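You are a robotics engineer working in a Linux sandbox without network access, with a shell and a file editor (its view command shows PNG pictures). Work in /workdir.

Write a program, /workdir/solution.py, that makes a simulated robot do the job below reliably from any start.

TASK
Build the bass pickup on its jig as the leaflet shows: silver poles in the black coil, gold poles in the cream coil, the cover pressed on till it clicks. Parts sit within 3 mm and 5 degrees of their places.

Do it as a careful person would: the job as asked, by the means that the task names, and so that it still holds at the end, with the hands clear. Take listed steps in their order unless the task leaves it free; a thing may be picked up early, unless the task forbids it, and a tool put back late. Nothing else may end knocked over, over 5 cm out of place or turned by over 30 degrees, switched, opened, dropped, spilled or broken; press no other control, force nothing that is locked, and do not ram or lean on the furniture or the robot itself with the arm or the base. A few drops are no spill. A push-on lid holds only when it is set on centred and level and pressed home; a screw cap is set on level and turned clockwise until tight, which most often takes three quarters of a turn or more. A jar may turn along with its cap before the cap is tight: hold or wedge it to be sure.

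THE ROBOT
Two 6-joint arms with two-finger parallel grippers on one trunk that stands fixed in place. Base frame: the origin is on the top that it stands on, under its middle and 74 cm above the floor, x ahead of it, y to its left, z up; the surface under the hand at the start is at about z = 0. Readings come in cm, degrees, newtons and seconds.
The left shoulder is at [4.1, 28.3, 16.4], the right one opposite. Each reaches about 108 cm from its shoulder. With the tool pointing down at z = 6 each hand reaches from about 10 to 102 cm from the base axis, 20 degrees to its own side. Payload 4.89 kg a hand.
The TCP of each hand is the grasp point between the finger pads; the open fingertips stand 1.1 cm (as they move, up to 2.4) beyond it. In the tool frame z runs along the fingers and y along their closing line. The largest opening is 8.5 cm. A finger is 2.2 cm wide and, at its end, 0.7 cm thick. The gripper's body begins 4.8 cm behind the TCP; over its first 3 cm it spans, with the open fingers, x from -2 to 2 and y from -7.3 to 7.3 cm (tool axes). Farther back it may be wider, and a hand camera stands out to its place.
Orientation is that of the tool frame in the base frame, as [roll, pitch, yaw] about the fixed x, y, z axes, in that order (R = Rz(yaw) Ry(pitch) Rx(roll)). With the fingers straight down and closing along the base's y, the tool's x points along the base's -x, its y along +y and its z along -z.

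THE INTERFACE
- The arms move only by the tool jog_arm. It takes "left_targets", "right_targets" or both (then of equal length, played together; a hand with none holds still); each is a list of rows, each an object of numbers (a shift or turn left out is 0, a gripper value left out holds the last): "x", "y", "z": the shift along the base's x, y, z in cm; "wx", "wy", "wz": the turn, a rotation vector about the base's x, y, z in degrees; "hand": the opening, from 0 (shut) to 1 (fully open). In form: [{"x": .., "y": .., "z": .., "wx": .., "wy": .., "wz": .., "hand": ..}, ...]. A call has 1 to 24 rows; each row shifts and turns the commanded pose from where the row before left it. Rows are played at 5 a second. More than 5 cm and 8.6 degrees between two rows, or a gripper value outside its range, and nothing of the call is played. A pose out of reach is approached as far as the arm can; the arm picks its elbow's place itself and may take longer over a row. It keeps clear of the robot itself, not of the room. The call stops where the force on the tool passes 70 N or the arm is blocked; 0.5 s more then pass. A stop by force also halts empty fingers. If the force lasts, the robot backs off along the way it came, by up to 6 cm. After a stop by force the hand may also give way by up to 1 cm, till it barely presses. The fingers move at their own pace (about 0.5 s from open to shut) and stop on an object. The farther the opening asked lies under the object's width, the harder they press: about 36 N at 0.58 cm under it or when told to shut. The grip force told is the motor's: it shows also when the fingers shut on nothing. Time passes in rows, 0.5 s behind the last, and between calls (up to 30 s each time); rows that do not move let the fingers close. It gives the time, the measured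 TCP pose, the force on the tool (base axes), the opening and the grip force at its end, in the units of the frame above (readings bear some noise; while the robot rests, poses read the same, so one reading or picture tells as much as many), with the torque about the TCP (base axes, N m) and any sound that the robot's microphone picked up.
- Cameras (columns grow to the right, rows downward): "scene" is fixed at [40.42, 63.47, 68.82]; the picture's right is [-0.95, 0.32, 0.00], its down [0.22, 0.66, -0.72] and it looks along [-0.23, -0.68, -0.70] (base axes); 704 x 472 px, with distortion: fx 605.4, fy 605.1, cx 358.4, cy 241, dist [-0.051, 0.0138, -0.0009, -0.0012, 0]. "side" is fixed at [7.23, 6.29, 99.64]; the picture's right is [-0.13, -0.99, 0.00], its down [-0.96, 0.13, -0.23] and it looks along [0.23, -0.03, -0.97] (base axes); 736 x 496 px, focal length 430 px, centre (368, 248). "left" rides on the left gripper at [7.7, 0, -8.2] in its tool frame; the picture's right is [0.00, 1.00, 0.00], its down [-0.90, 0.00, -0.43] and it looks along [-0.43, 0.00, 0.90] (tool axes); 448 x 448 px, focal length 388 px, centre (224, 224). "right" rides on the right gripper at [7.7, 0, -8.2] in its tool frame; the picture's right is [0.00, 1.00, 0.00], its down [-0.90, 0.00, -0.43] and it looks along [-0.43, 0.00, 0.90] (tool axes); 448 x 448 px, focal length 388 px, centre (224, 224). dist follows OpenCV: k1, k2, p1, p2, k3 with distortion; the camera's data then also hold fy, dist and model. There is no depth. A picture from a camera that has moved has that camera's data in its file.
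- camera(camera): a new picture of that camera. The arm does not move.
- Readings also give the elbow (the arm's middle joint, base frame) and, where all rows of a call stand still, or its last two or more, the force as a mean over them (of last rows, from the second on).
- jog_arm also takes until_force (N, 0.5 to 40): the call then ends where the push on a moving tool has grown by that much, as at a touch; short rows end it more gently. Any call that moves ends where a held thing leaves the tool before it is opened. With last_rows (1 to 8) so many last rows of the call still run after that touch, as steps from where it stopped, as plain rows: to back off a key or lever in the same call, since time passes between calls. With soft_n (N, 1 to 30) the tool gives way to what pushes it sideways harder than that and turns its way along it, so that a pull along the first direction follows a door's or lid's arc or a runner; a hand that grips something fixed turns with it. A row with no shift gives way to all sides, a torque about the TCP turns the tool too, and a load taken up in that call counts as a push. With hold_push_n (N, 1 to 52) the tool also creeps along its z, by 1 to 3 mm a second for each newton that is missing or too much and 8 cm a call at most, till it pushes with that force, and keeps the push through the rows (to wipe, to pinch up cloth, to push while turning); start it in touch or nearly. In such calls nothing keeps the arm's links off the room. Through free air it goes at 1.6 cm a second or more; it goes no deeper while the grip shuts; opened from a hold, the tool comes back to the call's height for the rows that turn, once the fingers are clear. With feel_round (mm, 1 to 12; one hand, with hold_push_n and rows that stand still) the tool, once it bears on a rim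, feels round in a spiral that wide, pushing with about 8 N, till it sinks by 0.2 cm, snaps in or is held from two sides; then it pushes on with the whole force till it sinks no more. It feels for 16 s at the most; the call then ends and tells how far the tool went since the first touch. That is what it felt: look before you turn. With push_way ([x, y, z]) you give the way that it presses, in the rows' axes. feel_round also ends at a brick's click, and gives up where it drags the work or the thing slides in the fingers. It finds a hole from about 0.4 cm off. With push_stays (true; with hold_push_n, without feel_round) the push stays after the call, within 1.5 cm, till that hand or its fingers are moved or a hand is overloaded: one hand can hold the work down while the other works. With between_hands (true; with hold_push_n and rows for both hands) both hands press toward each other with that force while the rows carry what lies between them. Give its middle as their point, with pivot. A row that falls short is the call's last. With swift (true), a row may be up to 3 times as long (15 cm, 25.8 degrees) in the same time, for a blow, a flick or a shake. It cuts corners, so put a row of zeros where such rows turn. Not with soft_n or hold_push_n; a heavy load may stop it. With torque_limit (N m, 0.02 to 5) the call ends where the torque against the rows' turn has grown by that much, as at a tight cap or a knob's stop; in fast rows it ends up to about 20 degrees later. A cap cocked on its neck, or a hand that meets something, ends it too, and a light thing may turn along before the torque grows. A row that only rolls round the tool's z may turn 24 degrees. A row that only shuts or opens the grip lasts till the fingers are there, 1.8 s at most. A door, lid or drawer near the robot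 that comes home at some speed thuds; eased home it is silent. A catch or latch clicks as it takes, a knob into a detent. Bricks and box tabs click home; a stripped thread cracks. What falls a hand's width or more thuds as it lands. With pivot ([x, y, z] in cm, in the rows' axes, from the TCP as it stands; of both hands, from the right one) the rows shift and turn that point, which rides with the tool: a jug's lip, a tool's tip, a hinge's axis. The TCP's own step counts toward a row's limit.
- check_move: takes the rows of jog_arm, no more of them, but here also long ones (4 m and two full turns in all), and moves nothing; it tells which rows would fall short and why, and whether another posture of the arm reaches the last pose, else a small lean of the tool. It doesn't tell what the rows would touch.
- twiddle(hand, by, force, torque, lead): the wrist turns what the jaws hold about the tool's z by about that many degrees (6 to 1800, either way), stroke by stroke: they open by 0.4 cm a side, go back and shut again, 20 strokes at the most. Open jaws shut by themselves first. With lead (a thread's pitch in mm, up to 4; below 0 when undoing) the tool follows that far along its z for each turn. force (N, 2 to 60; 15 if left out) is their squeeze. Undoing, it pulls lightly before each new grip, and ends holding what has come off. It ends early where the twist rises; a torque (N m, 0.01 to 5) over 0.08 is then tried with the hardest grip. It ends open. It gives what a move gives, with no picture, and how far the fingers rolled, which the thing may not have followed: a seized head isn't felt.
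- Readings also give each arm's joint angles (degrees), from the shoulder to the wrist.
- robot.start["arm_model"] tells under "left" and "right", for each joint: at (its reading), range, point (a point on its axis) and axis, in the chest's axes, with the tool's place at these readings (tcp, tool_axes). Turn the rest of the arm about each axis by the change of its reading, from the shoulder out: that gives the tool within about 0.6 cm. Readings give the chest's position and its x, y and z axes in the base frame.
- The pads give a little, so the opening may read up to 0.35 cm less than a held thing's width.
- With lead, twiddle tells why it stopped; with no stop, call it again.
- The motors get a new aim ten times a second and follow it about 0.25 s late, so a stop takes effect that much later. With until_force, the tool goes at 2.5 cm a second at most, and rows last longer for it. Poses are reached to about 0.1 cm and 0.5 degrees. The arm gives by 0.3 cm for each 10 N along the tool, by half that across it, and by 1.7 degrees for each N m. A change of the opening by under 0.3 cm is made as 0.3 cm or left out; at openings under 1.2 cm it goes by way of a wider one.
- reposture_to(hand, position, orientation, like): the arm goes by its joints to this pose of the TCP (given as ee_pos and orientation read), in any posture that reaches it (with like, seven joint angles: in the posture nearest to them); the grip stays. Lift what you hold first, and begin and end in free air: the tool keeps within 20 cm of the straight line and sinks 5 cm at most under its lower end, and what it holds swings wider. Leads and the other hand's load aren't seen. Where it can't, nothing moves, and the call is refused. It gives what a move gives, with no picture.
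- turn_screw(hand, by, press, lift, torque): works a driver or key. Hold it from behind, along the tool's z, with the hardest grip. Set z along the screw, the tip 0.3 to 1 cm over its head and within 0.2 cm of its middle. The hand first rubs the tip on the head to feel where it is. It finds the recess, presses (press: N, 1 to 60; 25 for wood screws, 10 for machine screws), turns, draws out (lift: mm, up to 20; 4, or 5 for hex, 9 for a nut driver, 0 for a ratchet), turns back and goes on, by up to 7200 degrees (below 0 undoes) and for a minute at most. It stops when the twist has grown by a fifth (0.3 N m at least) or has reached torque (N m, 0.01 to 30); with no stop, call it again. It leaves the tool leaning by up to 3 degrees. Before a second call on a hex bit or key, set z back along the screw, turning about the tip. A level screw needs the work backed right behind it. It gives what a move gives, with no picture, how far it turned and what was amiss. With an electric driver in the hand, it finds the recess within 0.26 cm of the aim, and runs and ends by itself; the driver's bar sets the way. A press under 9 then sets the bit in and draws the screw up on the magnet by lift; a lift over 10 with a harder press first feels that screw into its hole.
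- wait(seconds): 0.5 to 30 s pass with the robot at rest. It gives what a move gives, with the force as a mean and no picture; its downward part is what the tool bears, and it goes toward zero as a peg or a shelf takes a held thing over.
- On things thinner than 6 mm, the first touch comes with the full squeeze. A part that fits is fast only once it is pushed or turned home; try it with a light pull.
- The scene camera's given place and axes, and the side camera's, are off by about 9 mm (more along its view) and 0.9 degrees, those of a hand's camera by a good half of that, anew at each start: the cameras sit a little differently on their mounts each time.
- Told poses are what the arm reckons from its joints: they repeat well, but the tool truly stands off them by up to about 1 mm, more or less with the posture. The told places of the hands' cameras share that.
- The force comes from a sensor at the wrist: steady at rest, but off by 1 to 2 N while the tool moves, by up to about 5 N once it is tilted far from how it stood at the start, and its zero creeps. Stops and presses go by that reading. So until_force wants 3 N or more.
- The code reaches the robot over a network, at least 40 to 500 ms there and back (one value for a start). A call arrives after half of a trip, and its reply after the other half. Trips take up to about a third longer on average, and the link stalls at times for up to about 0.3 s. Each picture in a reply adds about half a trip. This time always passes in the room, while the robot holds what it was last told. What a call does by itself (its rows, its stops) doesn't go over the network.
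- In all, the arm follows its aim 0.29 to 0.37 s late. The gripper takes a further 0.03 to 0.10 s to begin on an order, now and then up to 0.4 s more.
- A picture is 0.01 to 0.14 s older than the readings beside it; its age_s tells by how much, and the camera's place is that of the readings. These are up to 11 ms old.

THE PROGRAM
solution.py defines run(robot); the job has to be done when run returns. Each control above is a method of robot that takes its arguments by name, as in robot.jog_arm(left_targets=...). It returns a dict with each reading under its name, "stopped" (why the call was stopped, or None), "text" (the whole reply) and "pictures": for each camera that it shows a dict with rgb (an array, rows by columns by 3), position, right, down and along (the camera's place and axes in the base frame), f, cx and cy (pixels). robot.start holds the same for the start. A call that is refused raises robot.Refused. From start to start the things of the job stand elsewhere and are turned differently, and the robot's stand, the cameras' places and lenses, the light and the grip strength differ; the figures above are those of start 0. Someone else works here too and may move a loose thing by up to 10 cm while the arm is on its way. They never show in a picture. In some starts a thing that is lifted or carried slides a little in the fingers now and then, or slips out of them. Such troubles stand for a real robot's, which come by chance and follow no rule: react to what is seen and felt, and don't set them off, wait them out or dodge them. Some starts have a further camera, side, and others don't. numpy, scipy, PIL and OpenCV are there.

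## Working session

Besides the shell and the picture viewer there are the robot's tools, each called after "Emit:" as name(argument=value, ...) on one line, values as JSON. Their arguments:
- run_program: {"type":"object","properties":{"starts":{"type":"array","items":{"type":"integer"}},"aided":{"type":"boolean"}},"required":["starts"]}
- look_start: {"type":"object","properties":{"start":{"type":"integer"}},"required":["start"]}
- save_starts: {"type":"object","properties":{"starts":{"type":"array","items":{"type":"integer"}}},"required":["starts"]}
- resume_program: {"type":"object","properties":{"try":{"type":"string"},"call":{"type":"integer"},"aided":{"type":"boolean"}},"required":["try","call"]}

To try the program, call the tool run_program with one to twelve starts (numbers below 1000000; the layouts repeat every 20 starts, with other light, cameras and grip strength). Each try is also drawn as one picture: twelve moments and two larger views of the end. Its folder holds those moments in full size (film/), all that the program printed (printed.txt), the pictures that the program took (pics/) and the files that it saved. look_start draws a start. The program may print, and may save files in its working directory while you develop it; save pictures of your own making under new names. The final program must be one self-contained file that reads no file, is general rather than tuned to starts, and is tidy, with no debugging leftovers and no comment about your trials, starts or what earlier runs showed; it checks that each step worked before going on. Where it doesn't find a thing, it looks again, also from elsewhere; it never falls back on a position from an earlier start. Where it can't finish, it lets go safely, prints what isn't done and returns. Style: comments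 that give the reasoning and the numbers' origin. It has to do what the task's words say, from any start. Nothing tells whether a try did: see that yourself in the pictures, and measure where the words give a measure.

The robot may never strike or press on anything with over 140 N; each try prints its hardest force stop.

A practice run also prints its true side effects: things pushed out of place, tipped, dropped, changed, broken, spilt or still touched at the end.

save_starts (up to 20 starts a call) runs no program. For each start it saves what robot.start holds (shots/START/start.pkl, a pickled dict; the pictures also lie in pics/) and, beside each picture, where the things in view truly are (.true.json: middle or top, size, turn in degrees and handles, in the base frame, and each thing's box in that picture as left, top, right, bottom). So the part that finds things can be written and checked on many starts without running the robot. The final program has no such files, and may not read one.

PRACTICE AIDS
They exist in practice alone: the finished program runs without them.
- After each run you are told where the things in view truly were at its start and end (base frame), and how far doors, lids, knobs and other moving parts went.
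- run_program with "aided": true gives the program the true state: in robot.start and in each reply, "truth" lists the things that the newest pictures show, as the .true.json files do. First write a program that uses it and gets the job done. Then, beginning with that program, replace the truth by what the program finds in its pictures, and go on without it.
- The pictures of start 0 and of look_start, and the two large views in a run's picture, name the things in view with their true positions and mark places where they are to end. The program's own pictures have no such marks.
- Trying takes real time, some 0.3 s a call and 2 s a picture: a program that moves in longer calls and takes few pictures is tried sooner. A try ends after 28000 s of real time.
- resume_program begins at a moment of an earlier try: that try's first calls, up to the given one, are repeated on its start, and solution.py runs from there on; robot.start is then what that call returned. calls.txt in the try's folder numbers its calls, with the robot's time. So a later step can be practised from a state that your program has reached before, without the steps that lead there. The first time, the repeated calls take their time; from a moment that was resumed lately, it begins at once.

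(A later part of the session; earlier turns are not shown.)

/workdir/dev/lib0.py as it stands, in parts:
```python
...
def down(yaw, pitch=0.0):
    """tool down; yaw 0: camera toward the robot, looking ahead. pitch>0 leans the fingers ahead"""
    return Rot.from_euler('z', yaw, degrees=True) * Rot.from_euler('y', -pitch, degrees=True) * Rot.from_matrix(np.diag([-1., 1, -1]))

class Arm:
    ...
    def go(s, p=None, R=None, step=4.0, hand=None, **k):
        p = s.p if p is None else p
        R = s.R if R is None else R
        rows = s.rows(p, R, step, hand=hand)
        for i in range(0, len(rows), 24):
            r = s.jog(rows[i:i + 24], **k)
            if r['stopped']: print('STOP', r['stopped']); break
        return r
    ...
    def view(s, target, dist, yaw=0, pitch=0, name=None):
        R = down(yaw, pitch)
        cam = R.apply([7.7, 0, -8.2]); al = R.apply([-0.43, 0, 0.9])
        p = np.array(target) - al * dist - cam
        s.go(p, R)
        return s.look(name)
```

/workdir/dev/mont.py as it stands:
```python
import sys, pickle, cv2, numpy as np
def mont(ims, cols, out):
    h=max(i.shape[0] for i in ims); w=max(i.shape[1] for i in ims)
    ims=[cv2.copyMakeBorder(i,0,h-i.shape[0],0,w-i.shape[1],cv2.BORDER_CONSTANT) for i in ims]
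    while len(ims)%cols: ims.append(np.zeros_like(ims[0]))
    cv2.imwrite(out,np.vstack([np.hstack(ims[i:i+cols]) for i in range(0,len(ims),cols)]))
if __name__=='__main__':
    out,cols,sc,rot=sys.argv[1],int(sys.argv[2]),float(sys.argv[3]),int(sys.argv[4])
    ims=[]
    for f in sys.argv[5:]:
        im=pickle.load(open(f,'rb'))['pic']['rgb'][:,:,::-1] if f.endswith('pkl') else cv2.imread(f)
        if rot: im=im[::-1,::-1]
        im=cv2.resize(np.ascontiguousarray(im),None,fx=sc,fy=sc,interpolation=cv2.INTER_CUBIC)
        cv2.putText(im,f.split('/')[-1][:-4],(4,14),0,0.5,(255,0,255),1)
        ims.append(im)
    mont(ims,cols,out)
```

View /workdir/view/a.png

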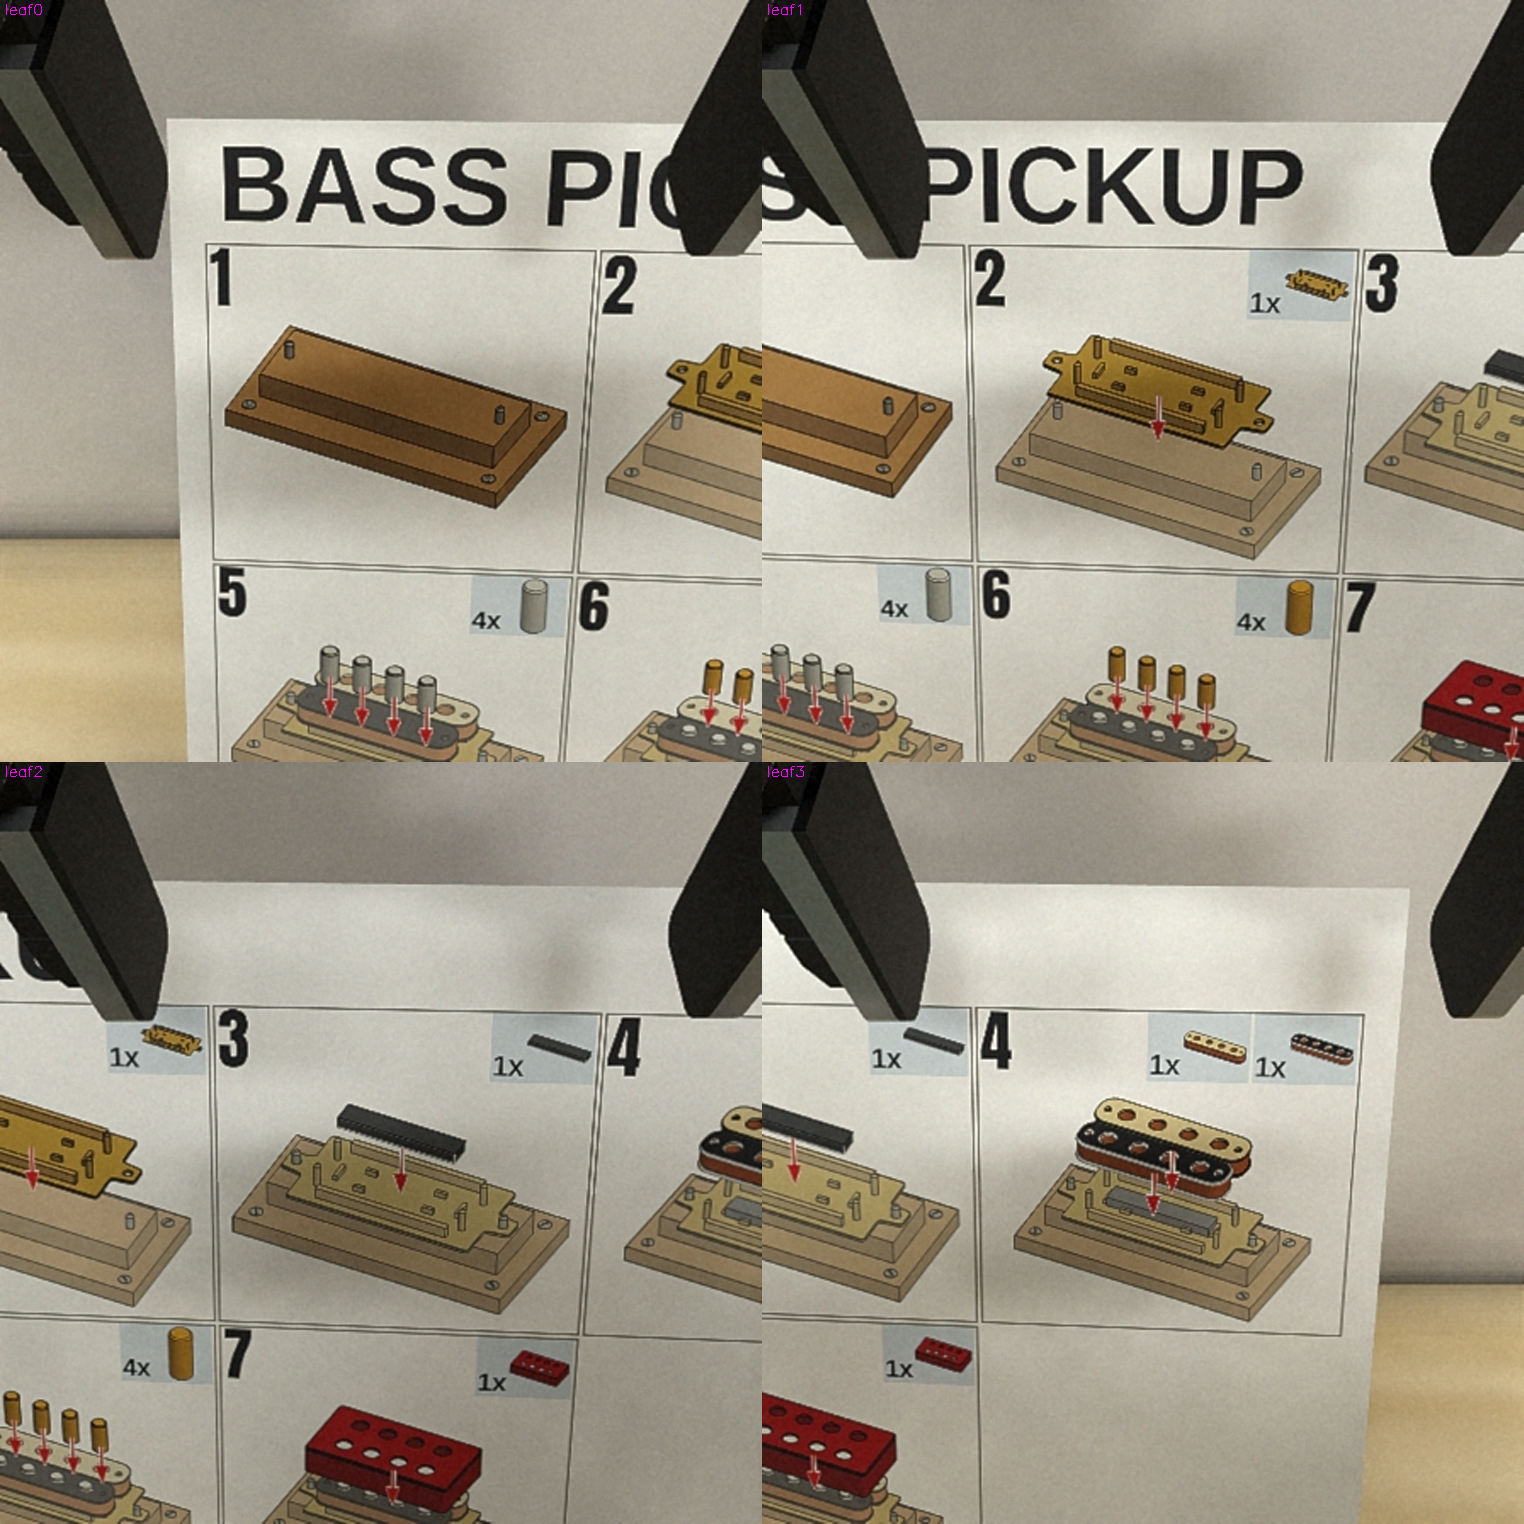

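View /workdir/view/b.png

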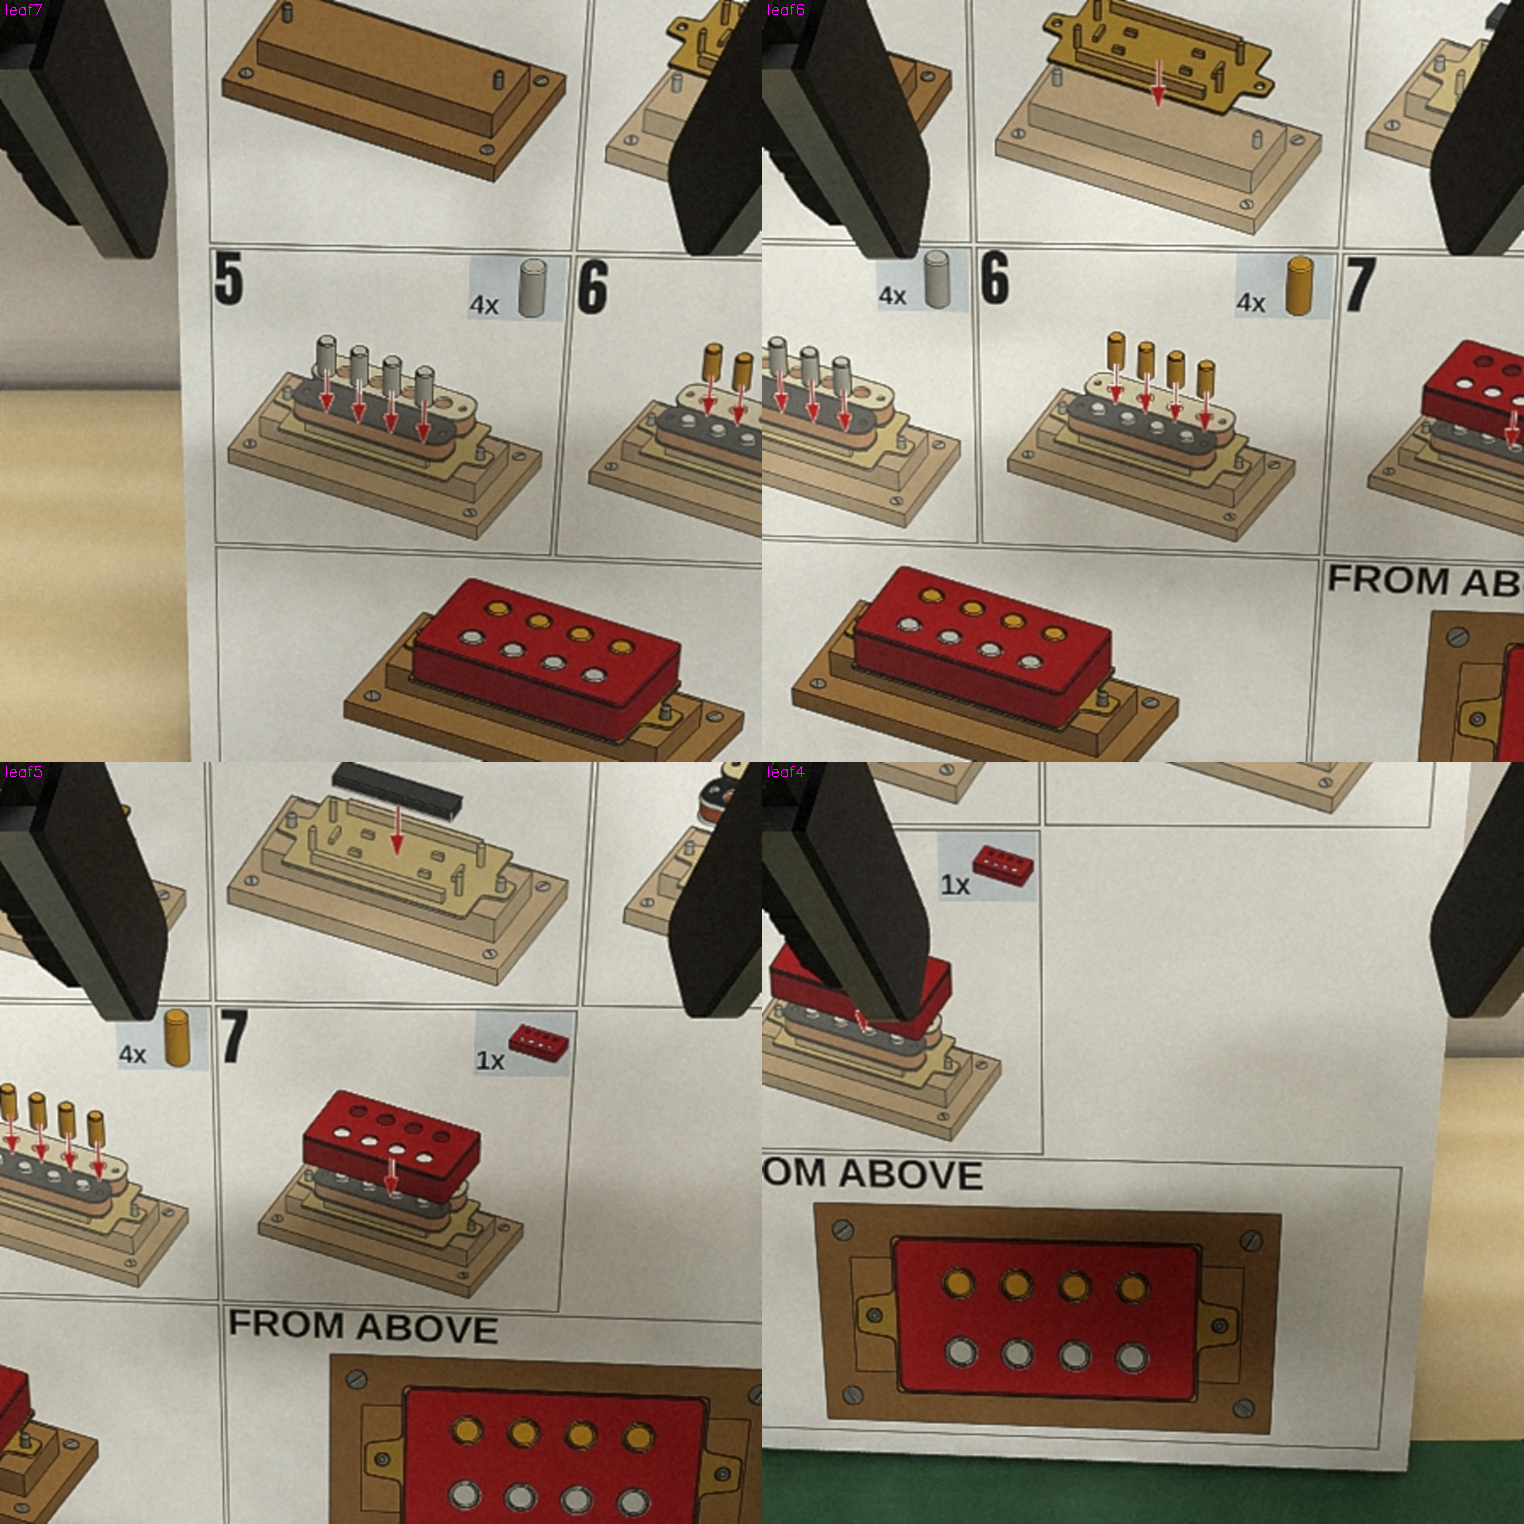

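View /workdir/view/c.png

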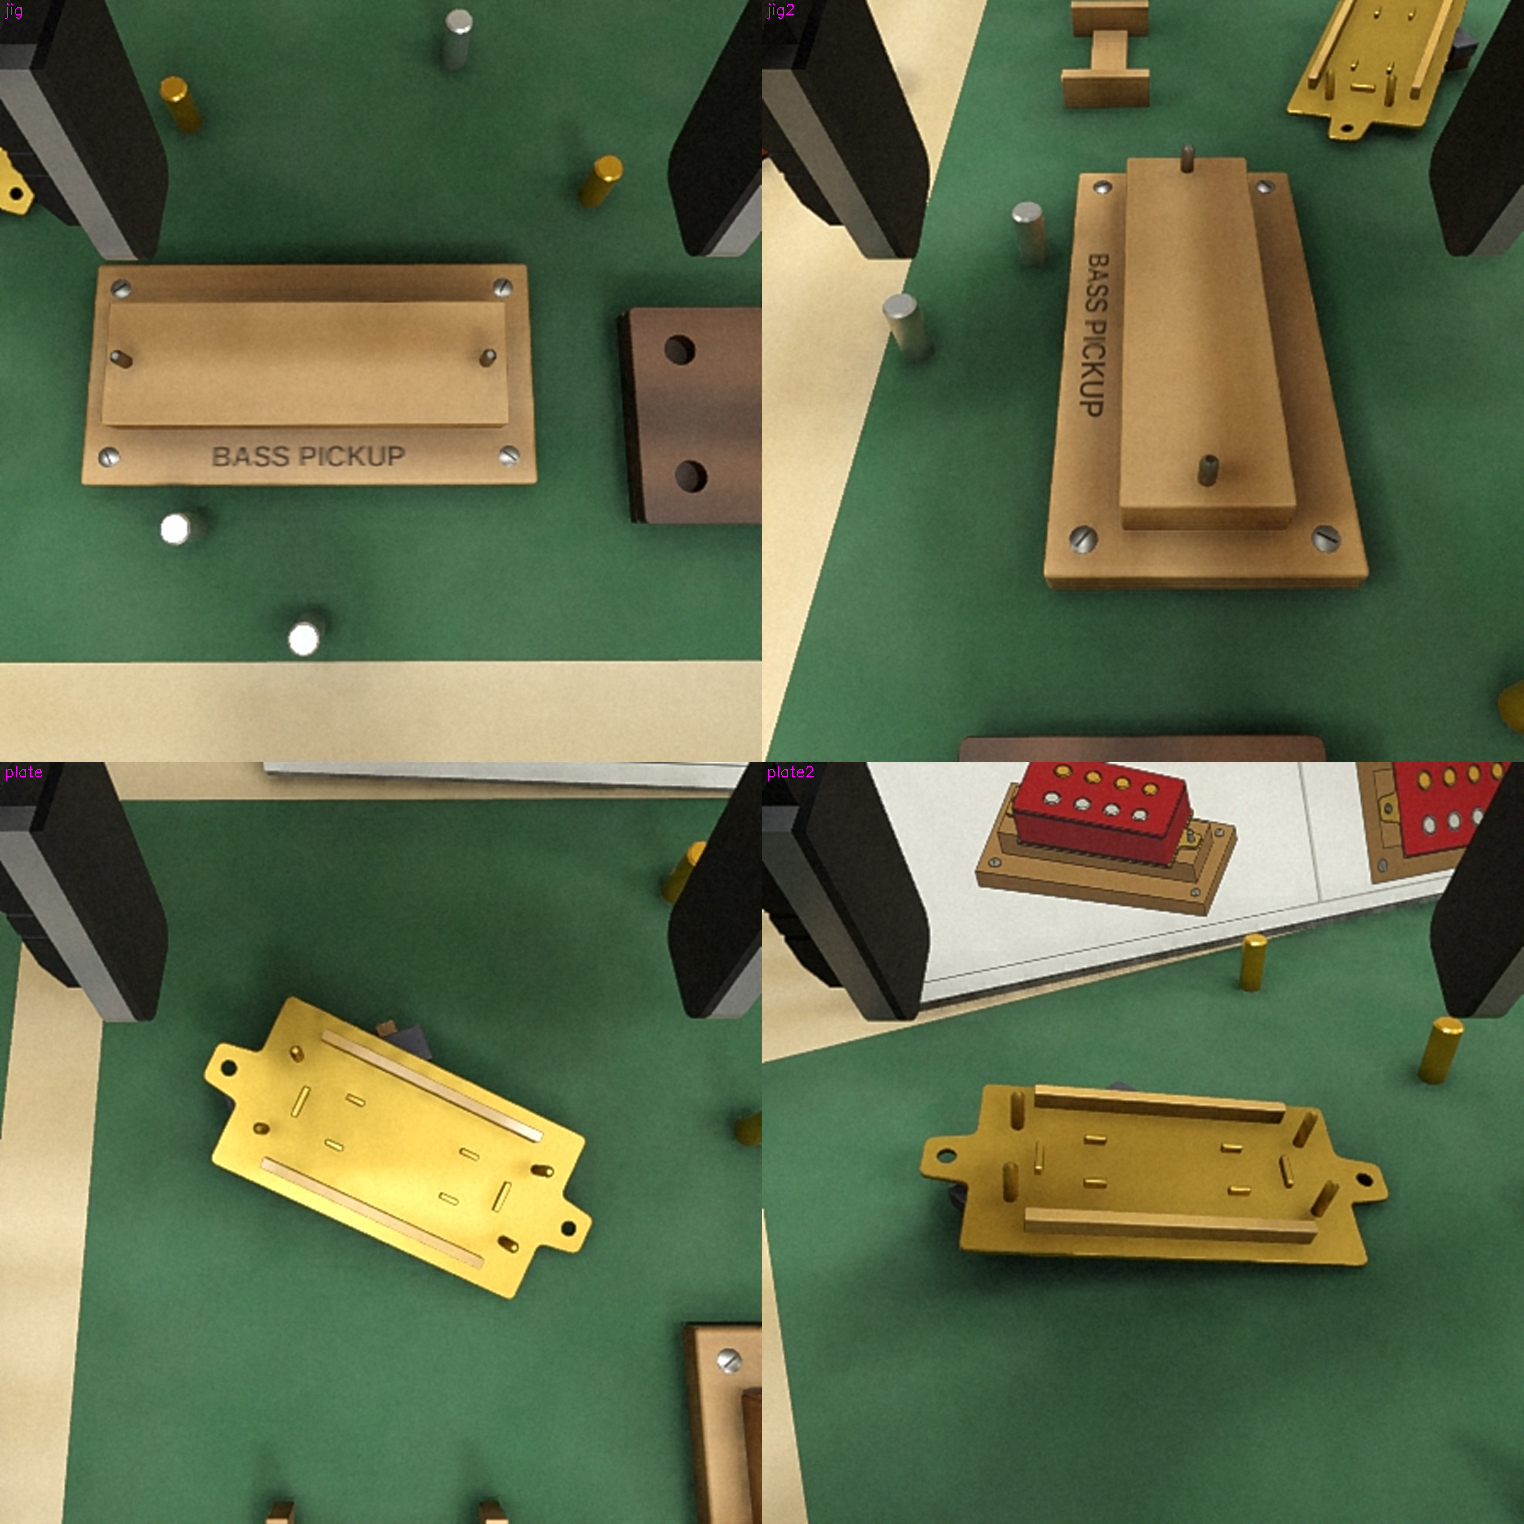

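View /workdir/view/d.png

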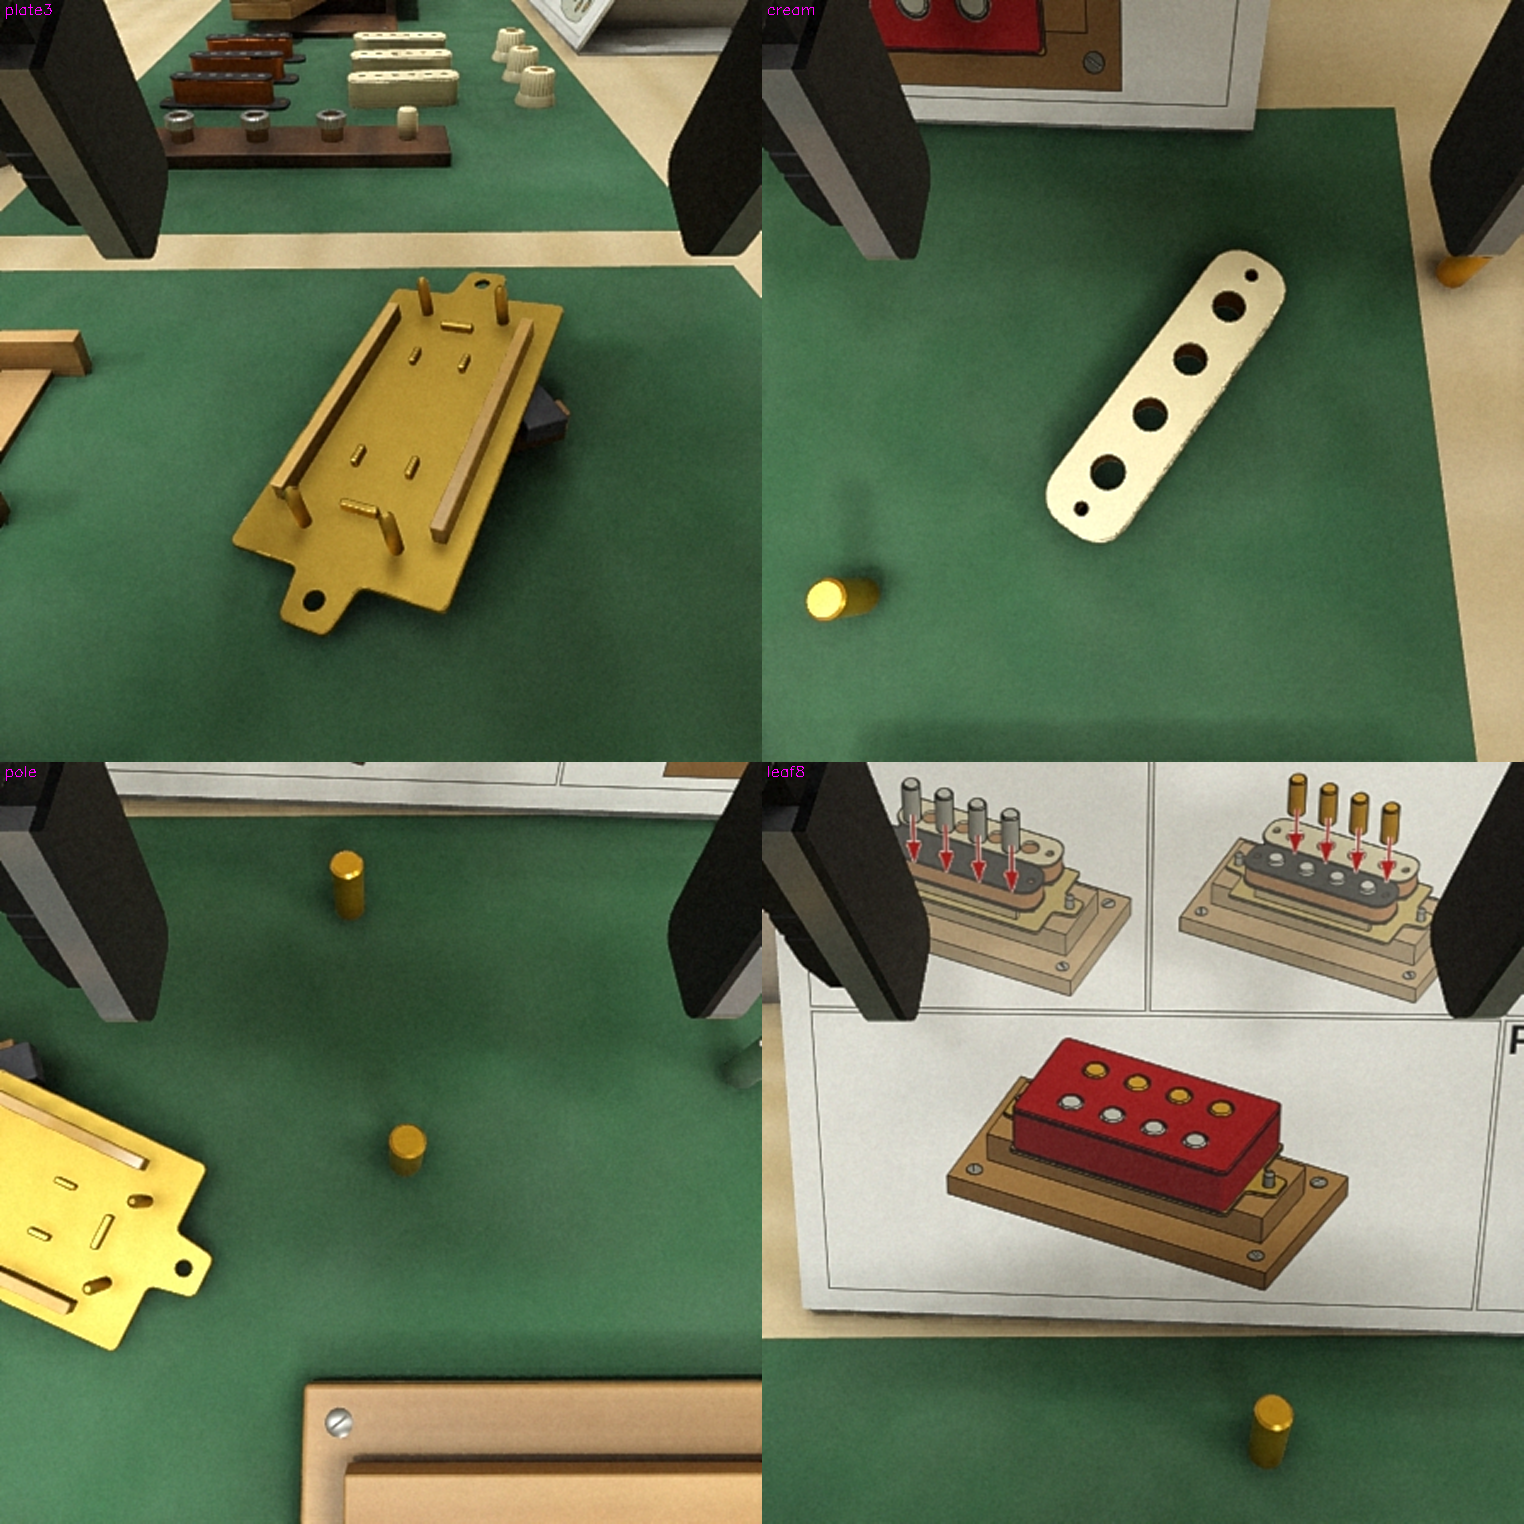

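View /workdir/view/side_6.png

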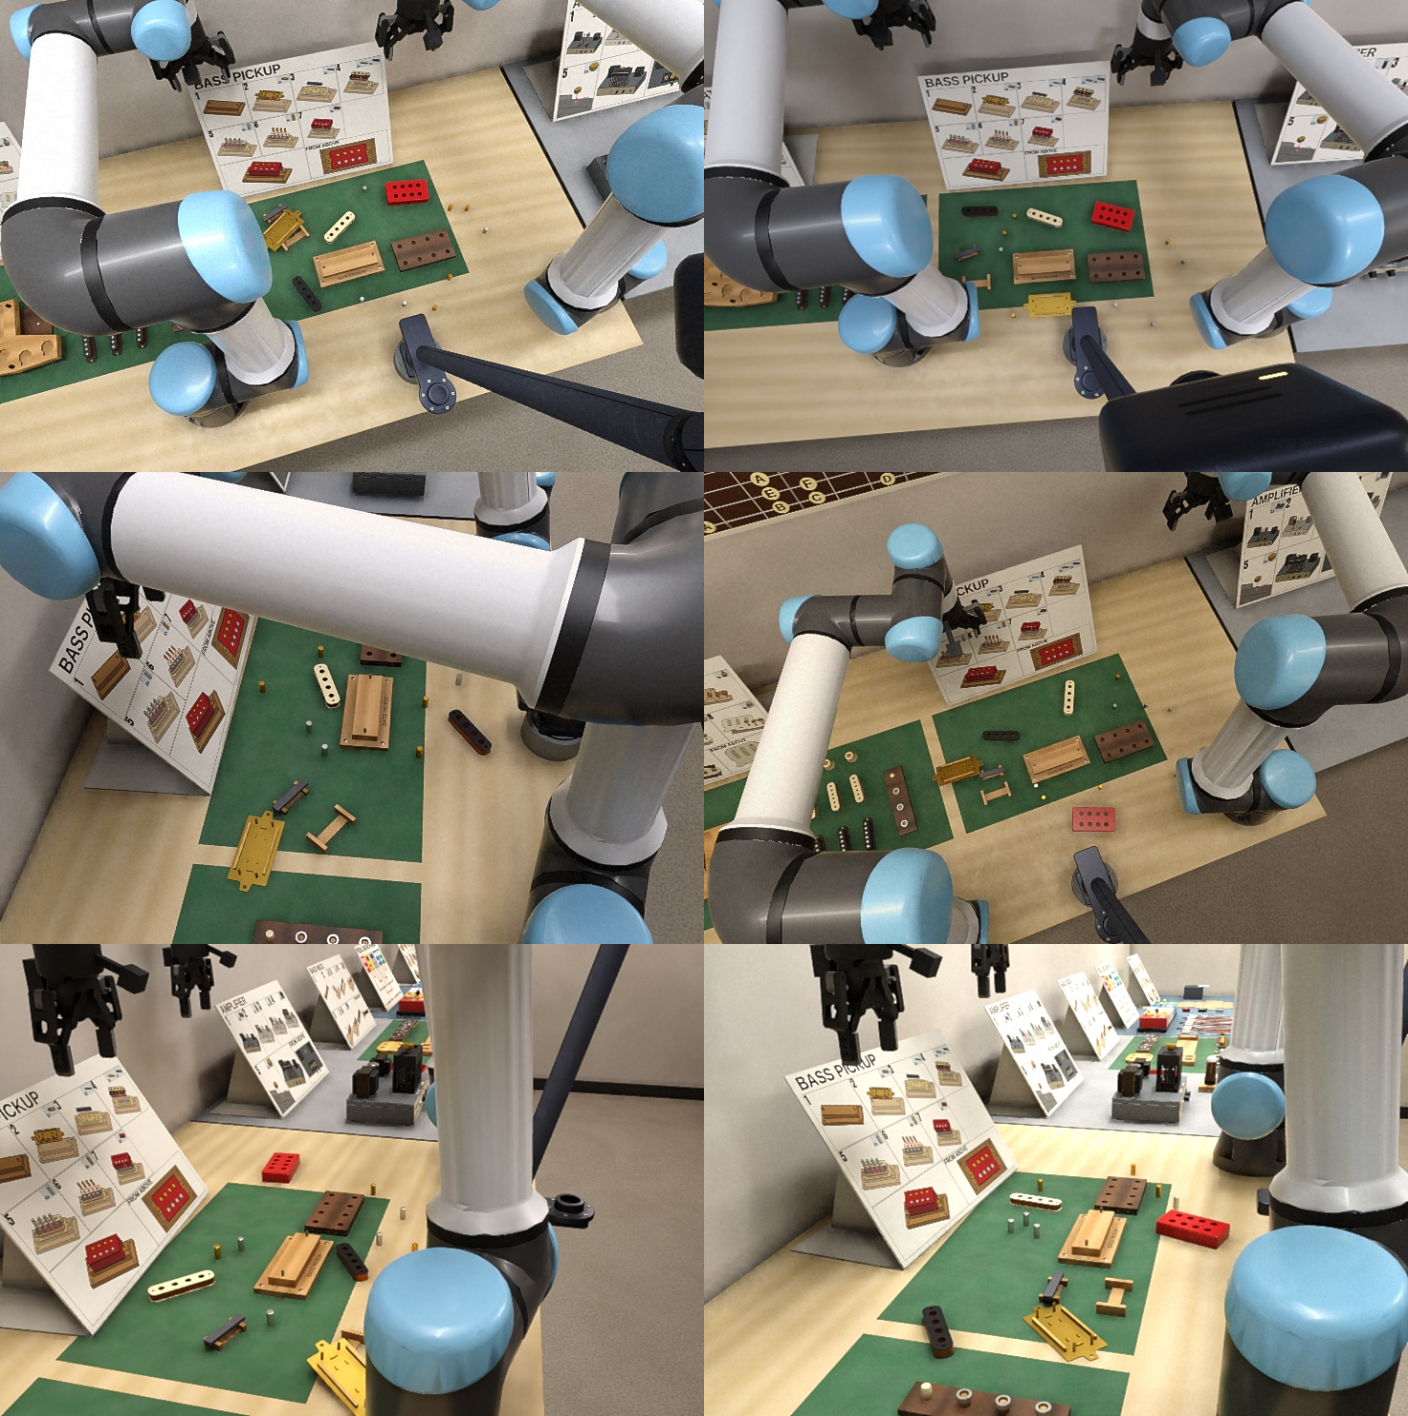

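View /workdir/view/side_12.png

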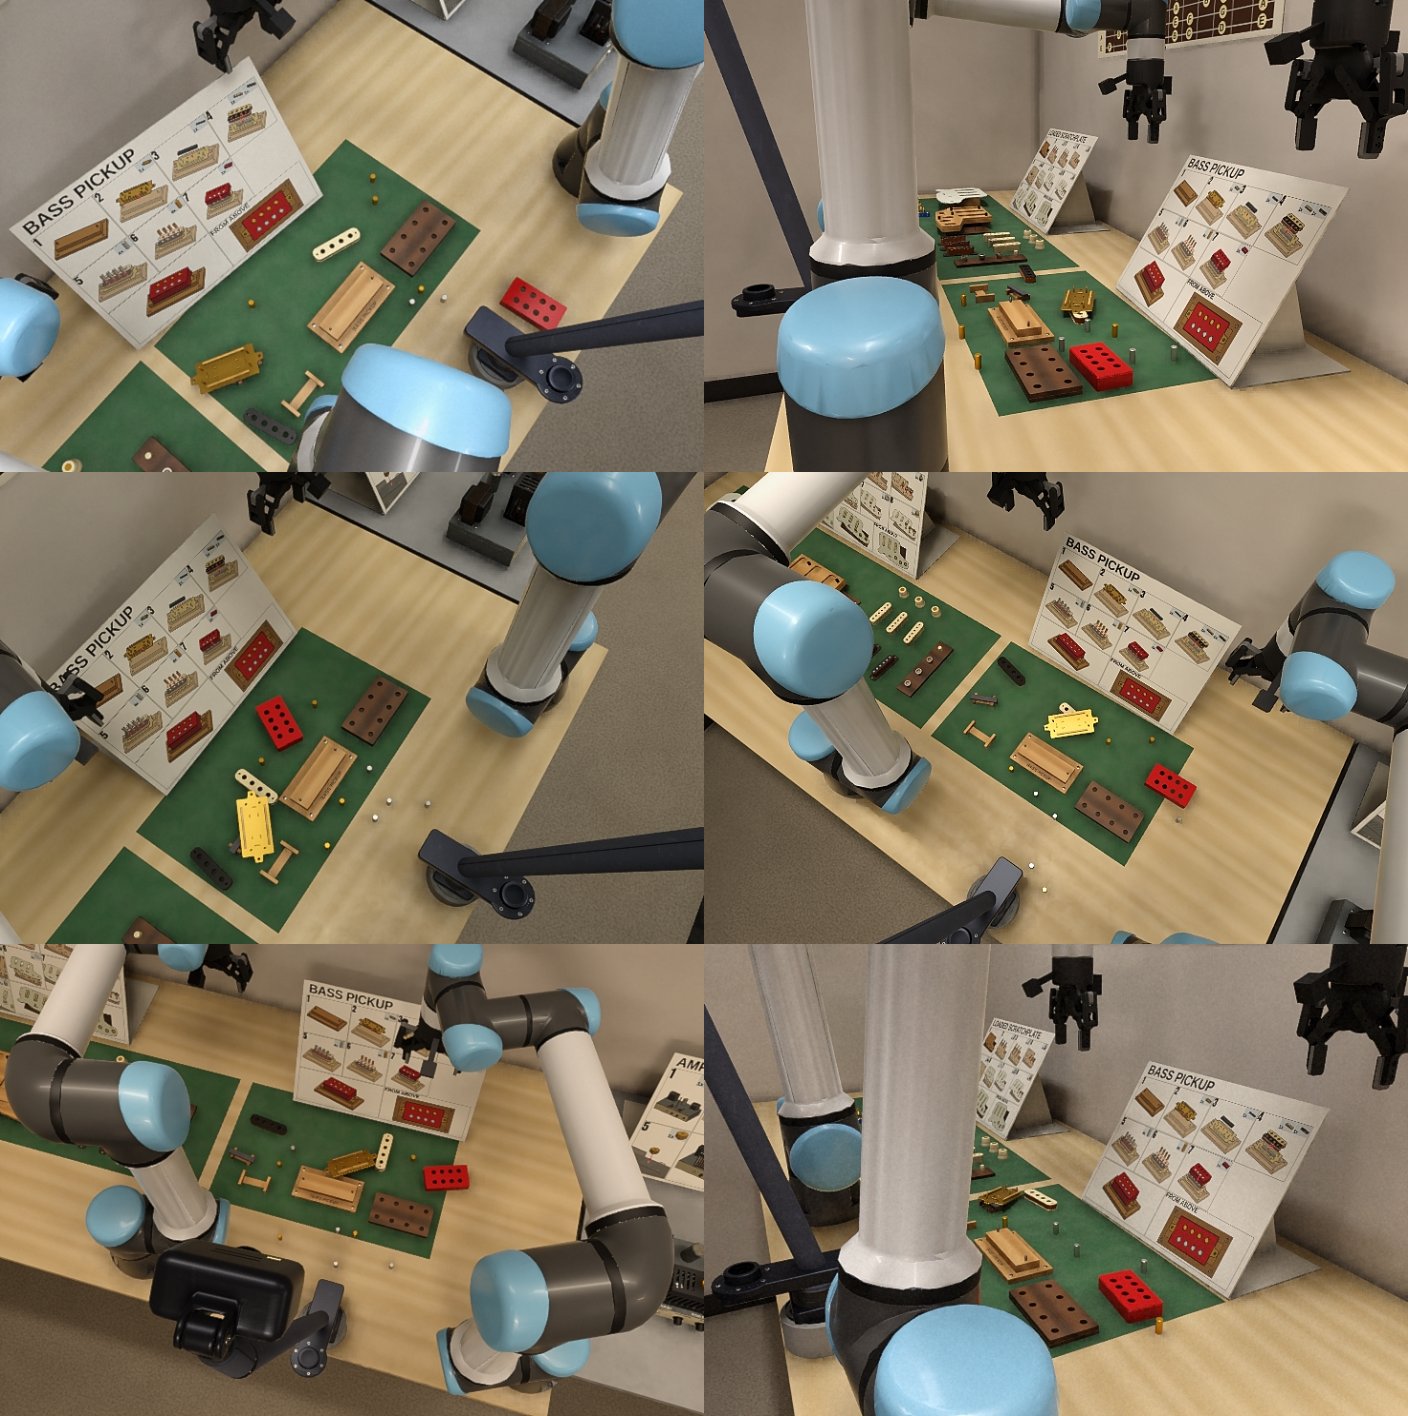

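View /workdir/runs/002_start0/film.png

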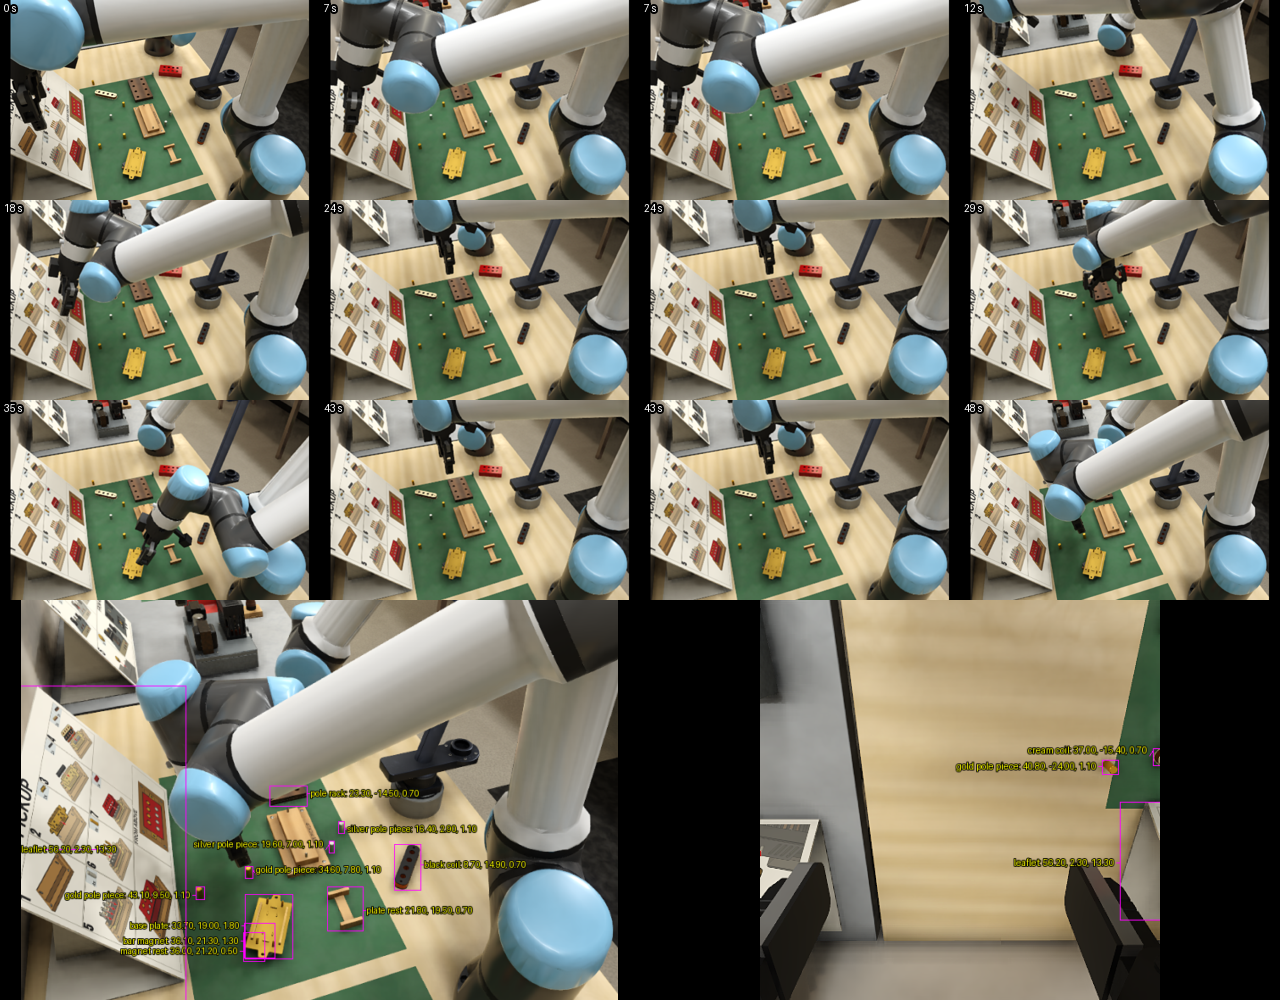

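```bash
cd /workdir; python3 - <<'E'
import pickle
import numpy as np
from scipy.spatial.transform import Rotation as Rot
for s in range(20):
    d=pickle.load(open(f'shots/{s}/start.pkl','rb'))
    o=[]
    for c in ('left','right'):
        p=d['pictures'][c]; R=Rot.from_euler('xyz',d[c+'_orientation'],degrees=True).as_matrix()
        o.append((p['rgb'].shape[:2],p['f'],p['cx'],p['cy'],p.get('dist'),np.round(R.T@(p['position']-d[c+'_ee_pos']),2).tolist(),np.round(R.T@p['along'],3).tolist()))
    if s%4==0 or o[0][1]!=387.8 or o[0][4] is not None: print(s,o)
E
cat > dev/exp2.py <<'E'
def run(robot):
    L = Arm(robot, 'left'); Rr = Arm(robot, 'right')
    Rr.go([35, -50, 30])
    L.go([35, 15, 33])
    def ring(name, t, views):
        for k, (yaw, pitch, dist) in enumerate(views):
            R = down(yaw, pitch)
            L.go(L.p + [0, 0, max(0, 12 - L.p[2])])
            L.view(t, dist, yaw, pitch, f'{name}{k}')
    V = [(0, -25, 19), (0, 0, 18), (0, 25, 18), (-45, 10, 18), (-90, -10, 19), (-90, 25, 19), (45, 10, 18), (90, -10, 19), (90, 25, 19)]
    L.go([25, 0, 20], down(0))
    ring('jig', [24.5, 2.5, 2], V + [(135, 0, 19), (-135, 0, 19), (0, 0, 28)])
    L.go([30, 15, 20], down(0))
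    ring('plate', [35.2, 20, 0.5], [(y, p, d - 1) for y, p, d in V] + [(-90, 40, 19)])
    ring('magnet', [28.6, 19.7, 1.3], [(-30, -25, 16), (-30, 25, 16), (-80, 35, 17), (60, 20, 16)])
    ring('prest', [21.8, 19.5, 1.0], [(0, -25, 17), (-45, 15, 17), (-90, 30, 17)])
    ring('cream', [36.2, 3, 1.0], [(22, -25, 16), (22, 10, 16), (-68, 25, 17), (80, 30, 17), (22, 35, 19)])
    ring('gold', [36.4, 11.5, 1.2], [(0, -25, 16), (-60, 35, 17)])
    ring('cover', [38.3, -23.2, 2.0], [(37, -25, 16), (37, 10, 16), (-53, 25, 17), (-90, 25, 17), (0, 30, 18)])
    ring('rack', [23.3, -14.5, 1.0], [(0, -25, 19), (0, 15, 19), (-60, 15, 19)])
    L.go([25, 0, 25], down(0))
    ring('mast', [3, 0, 5], [(135, 0, 35), (175, 0, 35), (175, 25, 35), (-135, 0, 35)])
E
cat dev/lib0.py dev/exp2.py > solution.py
```

```text
0 [((448, 448), 387.8, 224.0, 224.0, None, [7.69, -0.0, -8.06], [-0.432, -0.002, 0.902]), ((448, 448), 387.8, 224.0, 224.0, None, [7.63, -0.07, -8.08], [-0.432, -0.001, 0.902])]
4 [((448, 448), 387.8, 224.0, 224.0, None, [7.67, 0.04, -8.09], [-0.43, -0.0, 0.903]), ((448, 448), 387.8, 224.0, 224.0, None, [7.62, 0.07, -8.09], [-0.43, 0.0, 0.903])]
8 [((448, 448), 387.8, 224.0, 224.0, None, [7.66, -0.03, -8.1], [-0.429, -0.001, 0.903]), ((448, 448), 387.8, 224.0, 224.0, None, [7.64, -0.09, -8.09], [-0.43, -0.001, 0.903])]
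12 [((448, 448), 387.8, 224.0, 224.0, None, [7.67, 0.02, -8.05], [-0.431, 0.0, 0.902]), ((448, 448), 387.8, 224.0, 224.0, None, [7.67, 0.08, -8.08], [-0.431, 0.001, 0.902])]
16 [((448, 448), 387.8, 224.0, 224.0, None, [7.68, 0.04, -8.1], [-0.431, 0.002, 0.903]), ((448, 448), 387.8, 224.0, 224.0, None, [7.67, 0.07, -8.09], [-0.432, 0.002, 0.902])]
```

Emit:
run_program(starts=[5], aided=true)

```text
start 5: the program ran to its end; ended at 181 s after 149 calls; force stops 0; side effects: none; picture: runs/003_start5/film.png
truly, at the start (base frame, cm): base plate middle [35.2, 20.0, 0.8], turned -92.0 degrees; bar magnet middle [28.6, 19.7, 1.3], turned -119.0 degrees; black coil middle [8.3, 20.3, 0.7], turned 2.0 degrees; silver pole piece middle [29.7, -23.5, 1.1], turned 126.0 degrees; silver pole piece middle [30.2, -3.0, 1.1], turned -150.0 degrees; silver pole piece middle [12.0, 1.1, 1.1], turned -118.0 degrees; silver pole piece middle [41.5, 1.8, 1.1], turned 140.0 degrees; cream coil middle [36.2, 3.0, 0.7], turned -68.0 degrees; gold pole piece middle [36.4, 11.5, 1.1], turned 99.0 degrees; gold pole piece middle [38.9, -5.3, 1.1], turned -12.0 degrees; gold pole piece middle [32.8, -5.9, 1.1], turned 156.0 degrees; gold pole piece middle [8.0, -5.1, 1.1], turned 147.0 degrees; bass cover middle [38.3, -23.2, 1.1], turned 127.0 degrees; leaflet middle [56.2, -2.9, 13.3], turned -91.0 degrees; magnet rest middle [28.6, 19.7, 0.5], turned -119.0 degrees
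truly, at the end (base frame, cm): base plate middle [35.2, 20.0, 0.8], turned -92.0 degrees; bar magnet middle [28.6, 19.7, 1.3], turned -119.0 degrees; black coil middle [8.3, 20.3, 0.7], turned 2.0 degrees; silver pole piece middle [29.7, -23.5, 1.1], turned 126.0 degrees; silver pole piece middle [30.2, -3.0, 1.1], turned -150.0 degrees; silver pole piece middle [12.0, 1.1, 1.1], turned -118.0 degrees; silver pole piece middle [41.5, 1.8, 1.1], turned 140.0 degrees; cream coil middle [36.2, 3.0, 0.7], turned -68.0 degrees; gold pole piece middle [36.4, 11.5, 1.1], turned 99.0 degrees; gold pole piece middle [38.9, -5.3, 1.1], turned -12.0 degrees; gold pole piece middle [32.8, -5.9, 1.1], turned 156.0 degrees; gold pole piece middle [8.0, -5.1, 1.1], turned 147.0 degrees; bass cover middle [38.3, -23.2, 1.1], turned 127.0 degrees; pole rack middle [23.3, -14.5, 0.7], turned -90.0 degrees; rectifier middle [20.6, -70.4, 8.8], turned -90.0 degrees; valve cage middle [20.6, -74.0, 10.4], turned -90.0 degrees
```

```bash
cd /workdir; R=runs/003_start5; python3 - <<'E'
import pickle, numpy as np, glob
for f in sorted(glob.glob('runs/003_start5/*.pkl'))[::5]:
    d=pickle.load(open(f,'rb')); p=d['pic']; R=d['R']
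    print(f.split('/')[-1], np.round(R.T@(p['position']-d['p']),3), np.round(R.T@p['along'],4), np.round(R.T@p['right'],4), p['age_s'])
E
python3 dev/mont.py view/a.png 3 1.15 1 $R/plate{0,1,2,3,4,5,7,8,9}.pkl; python3 dev/mont.py view/b.png 3 1.15 1 $R/magnet{0,1,2}.pkl $R/prest1.pkl $R/cream{0,4}.pkl $R/gold1.pkl $R/cover{0,2}.pkl;  python3 dev/mont.py view/c.png 3 1.0 1 $R/mast{0,1,2,3}.pkl $R/rack0.pkl $R/jig11.pkl
```

```text
cover0.pkl [ 7.617e+00  2.000e-03 -8.069e+00] [-4.302e-01 -6.000e-04  9.027e-01] [0.001  1.     0.0012] 0.032
cream0.pkl [ 7.615e+00 -4.000e-03 -8.161e+00] [-0.4303 -0.      0.9027] [1.4e-03 1.0e+00 7.0e-04] 0.051
gold0.pkl [ 7.647  0.042 -8.115] [-0.4301  0.0014  0.9028] [ 2.1e-03  1.0e+00 -6.0e-04] 0.024
jig11.pkl [ 7.658e+00  4.000e-03 -8.093e+00] [-4.304e-01  7.000e-04  9.027e-01] [ 8.e-04  1.e+00 -5.e-04] 0.051
jig6.pkl [ 7.675  0.026 -8.081] [-4.315e-01  4.000e-04  9.021e-01] [ 5.e-04  1.e+00 -3.e-04] 0.03
magnet1.pkl [ 7.724 -0.031 -8.123] [-4.294e-01  9.000e-04  9.031e-01] [ 1.5e-03  1.0e+00 -3.0e-04] 0.037
mast2.pkl [ 7.67  -0.024 -8.081] [-4.308e-01 -5.000e-04  9.024e-01] [8.0e-04 1.0e+00 1.1e-03] 0.022
plate3.pkl [ 7.675  0.041 -8.09 ] [-0.4298  0.0011  0.9029] [ 8.e-04  1.e+00 -8.e-04] 0.039
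plate8.pkl [ 7.712e+00  6.000e-03 -8.111e+00] [-4.304e-01  8.000e-04  9.026e-01] [ 1.4e-03  1.0e+00 -3.0e-04] 0.033
rack0.pkl [ 7.652e+00  8.000e-03 -8.097e+00] [-4.298e-01  9.000e-04  9.029e-01] [ 1.8e-03  1.0e+00 -3.0e-04] 0.033
```

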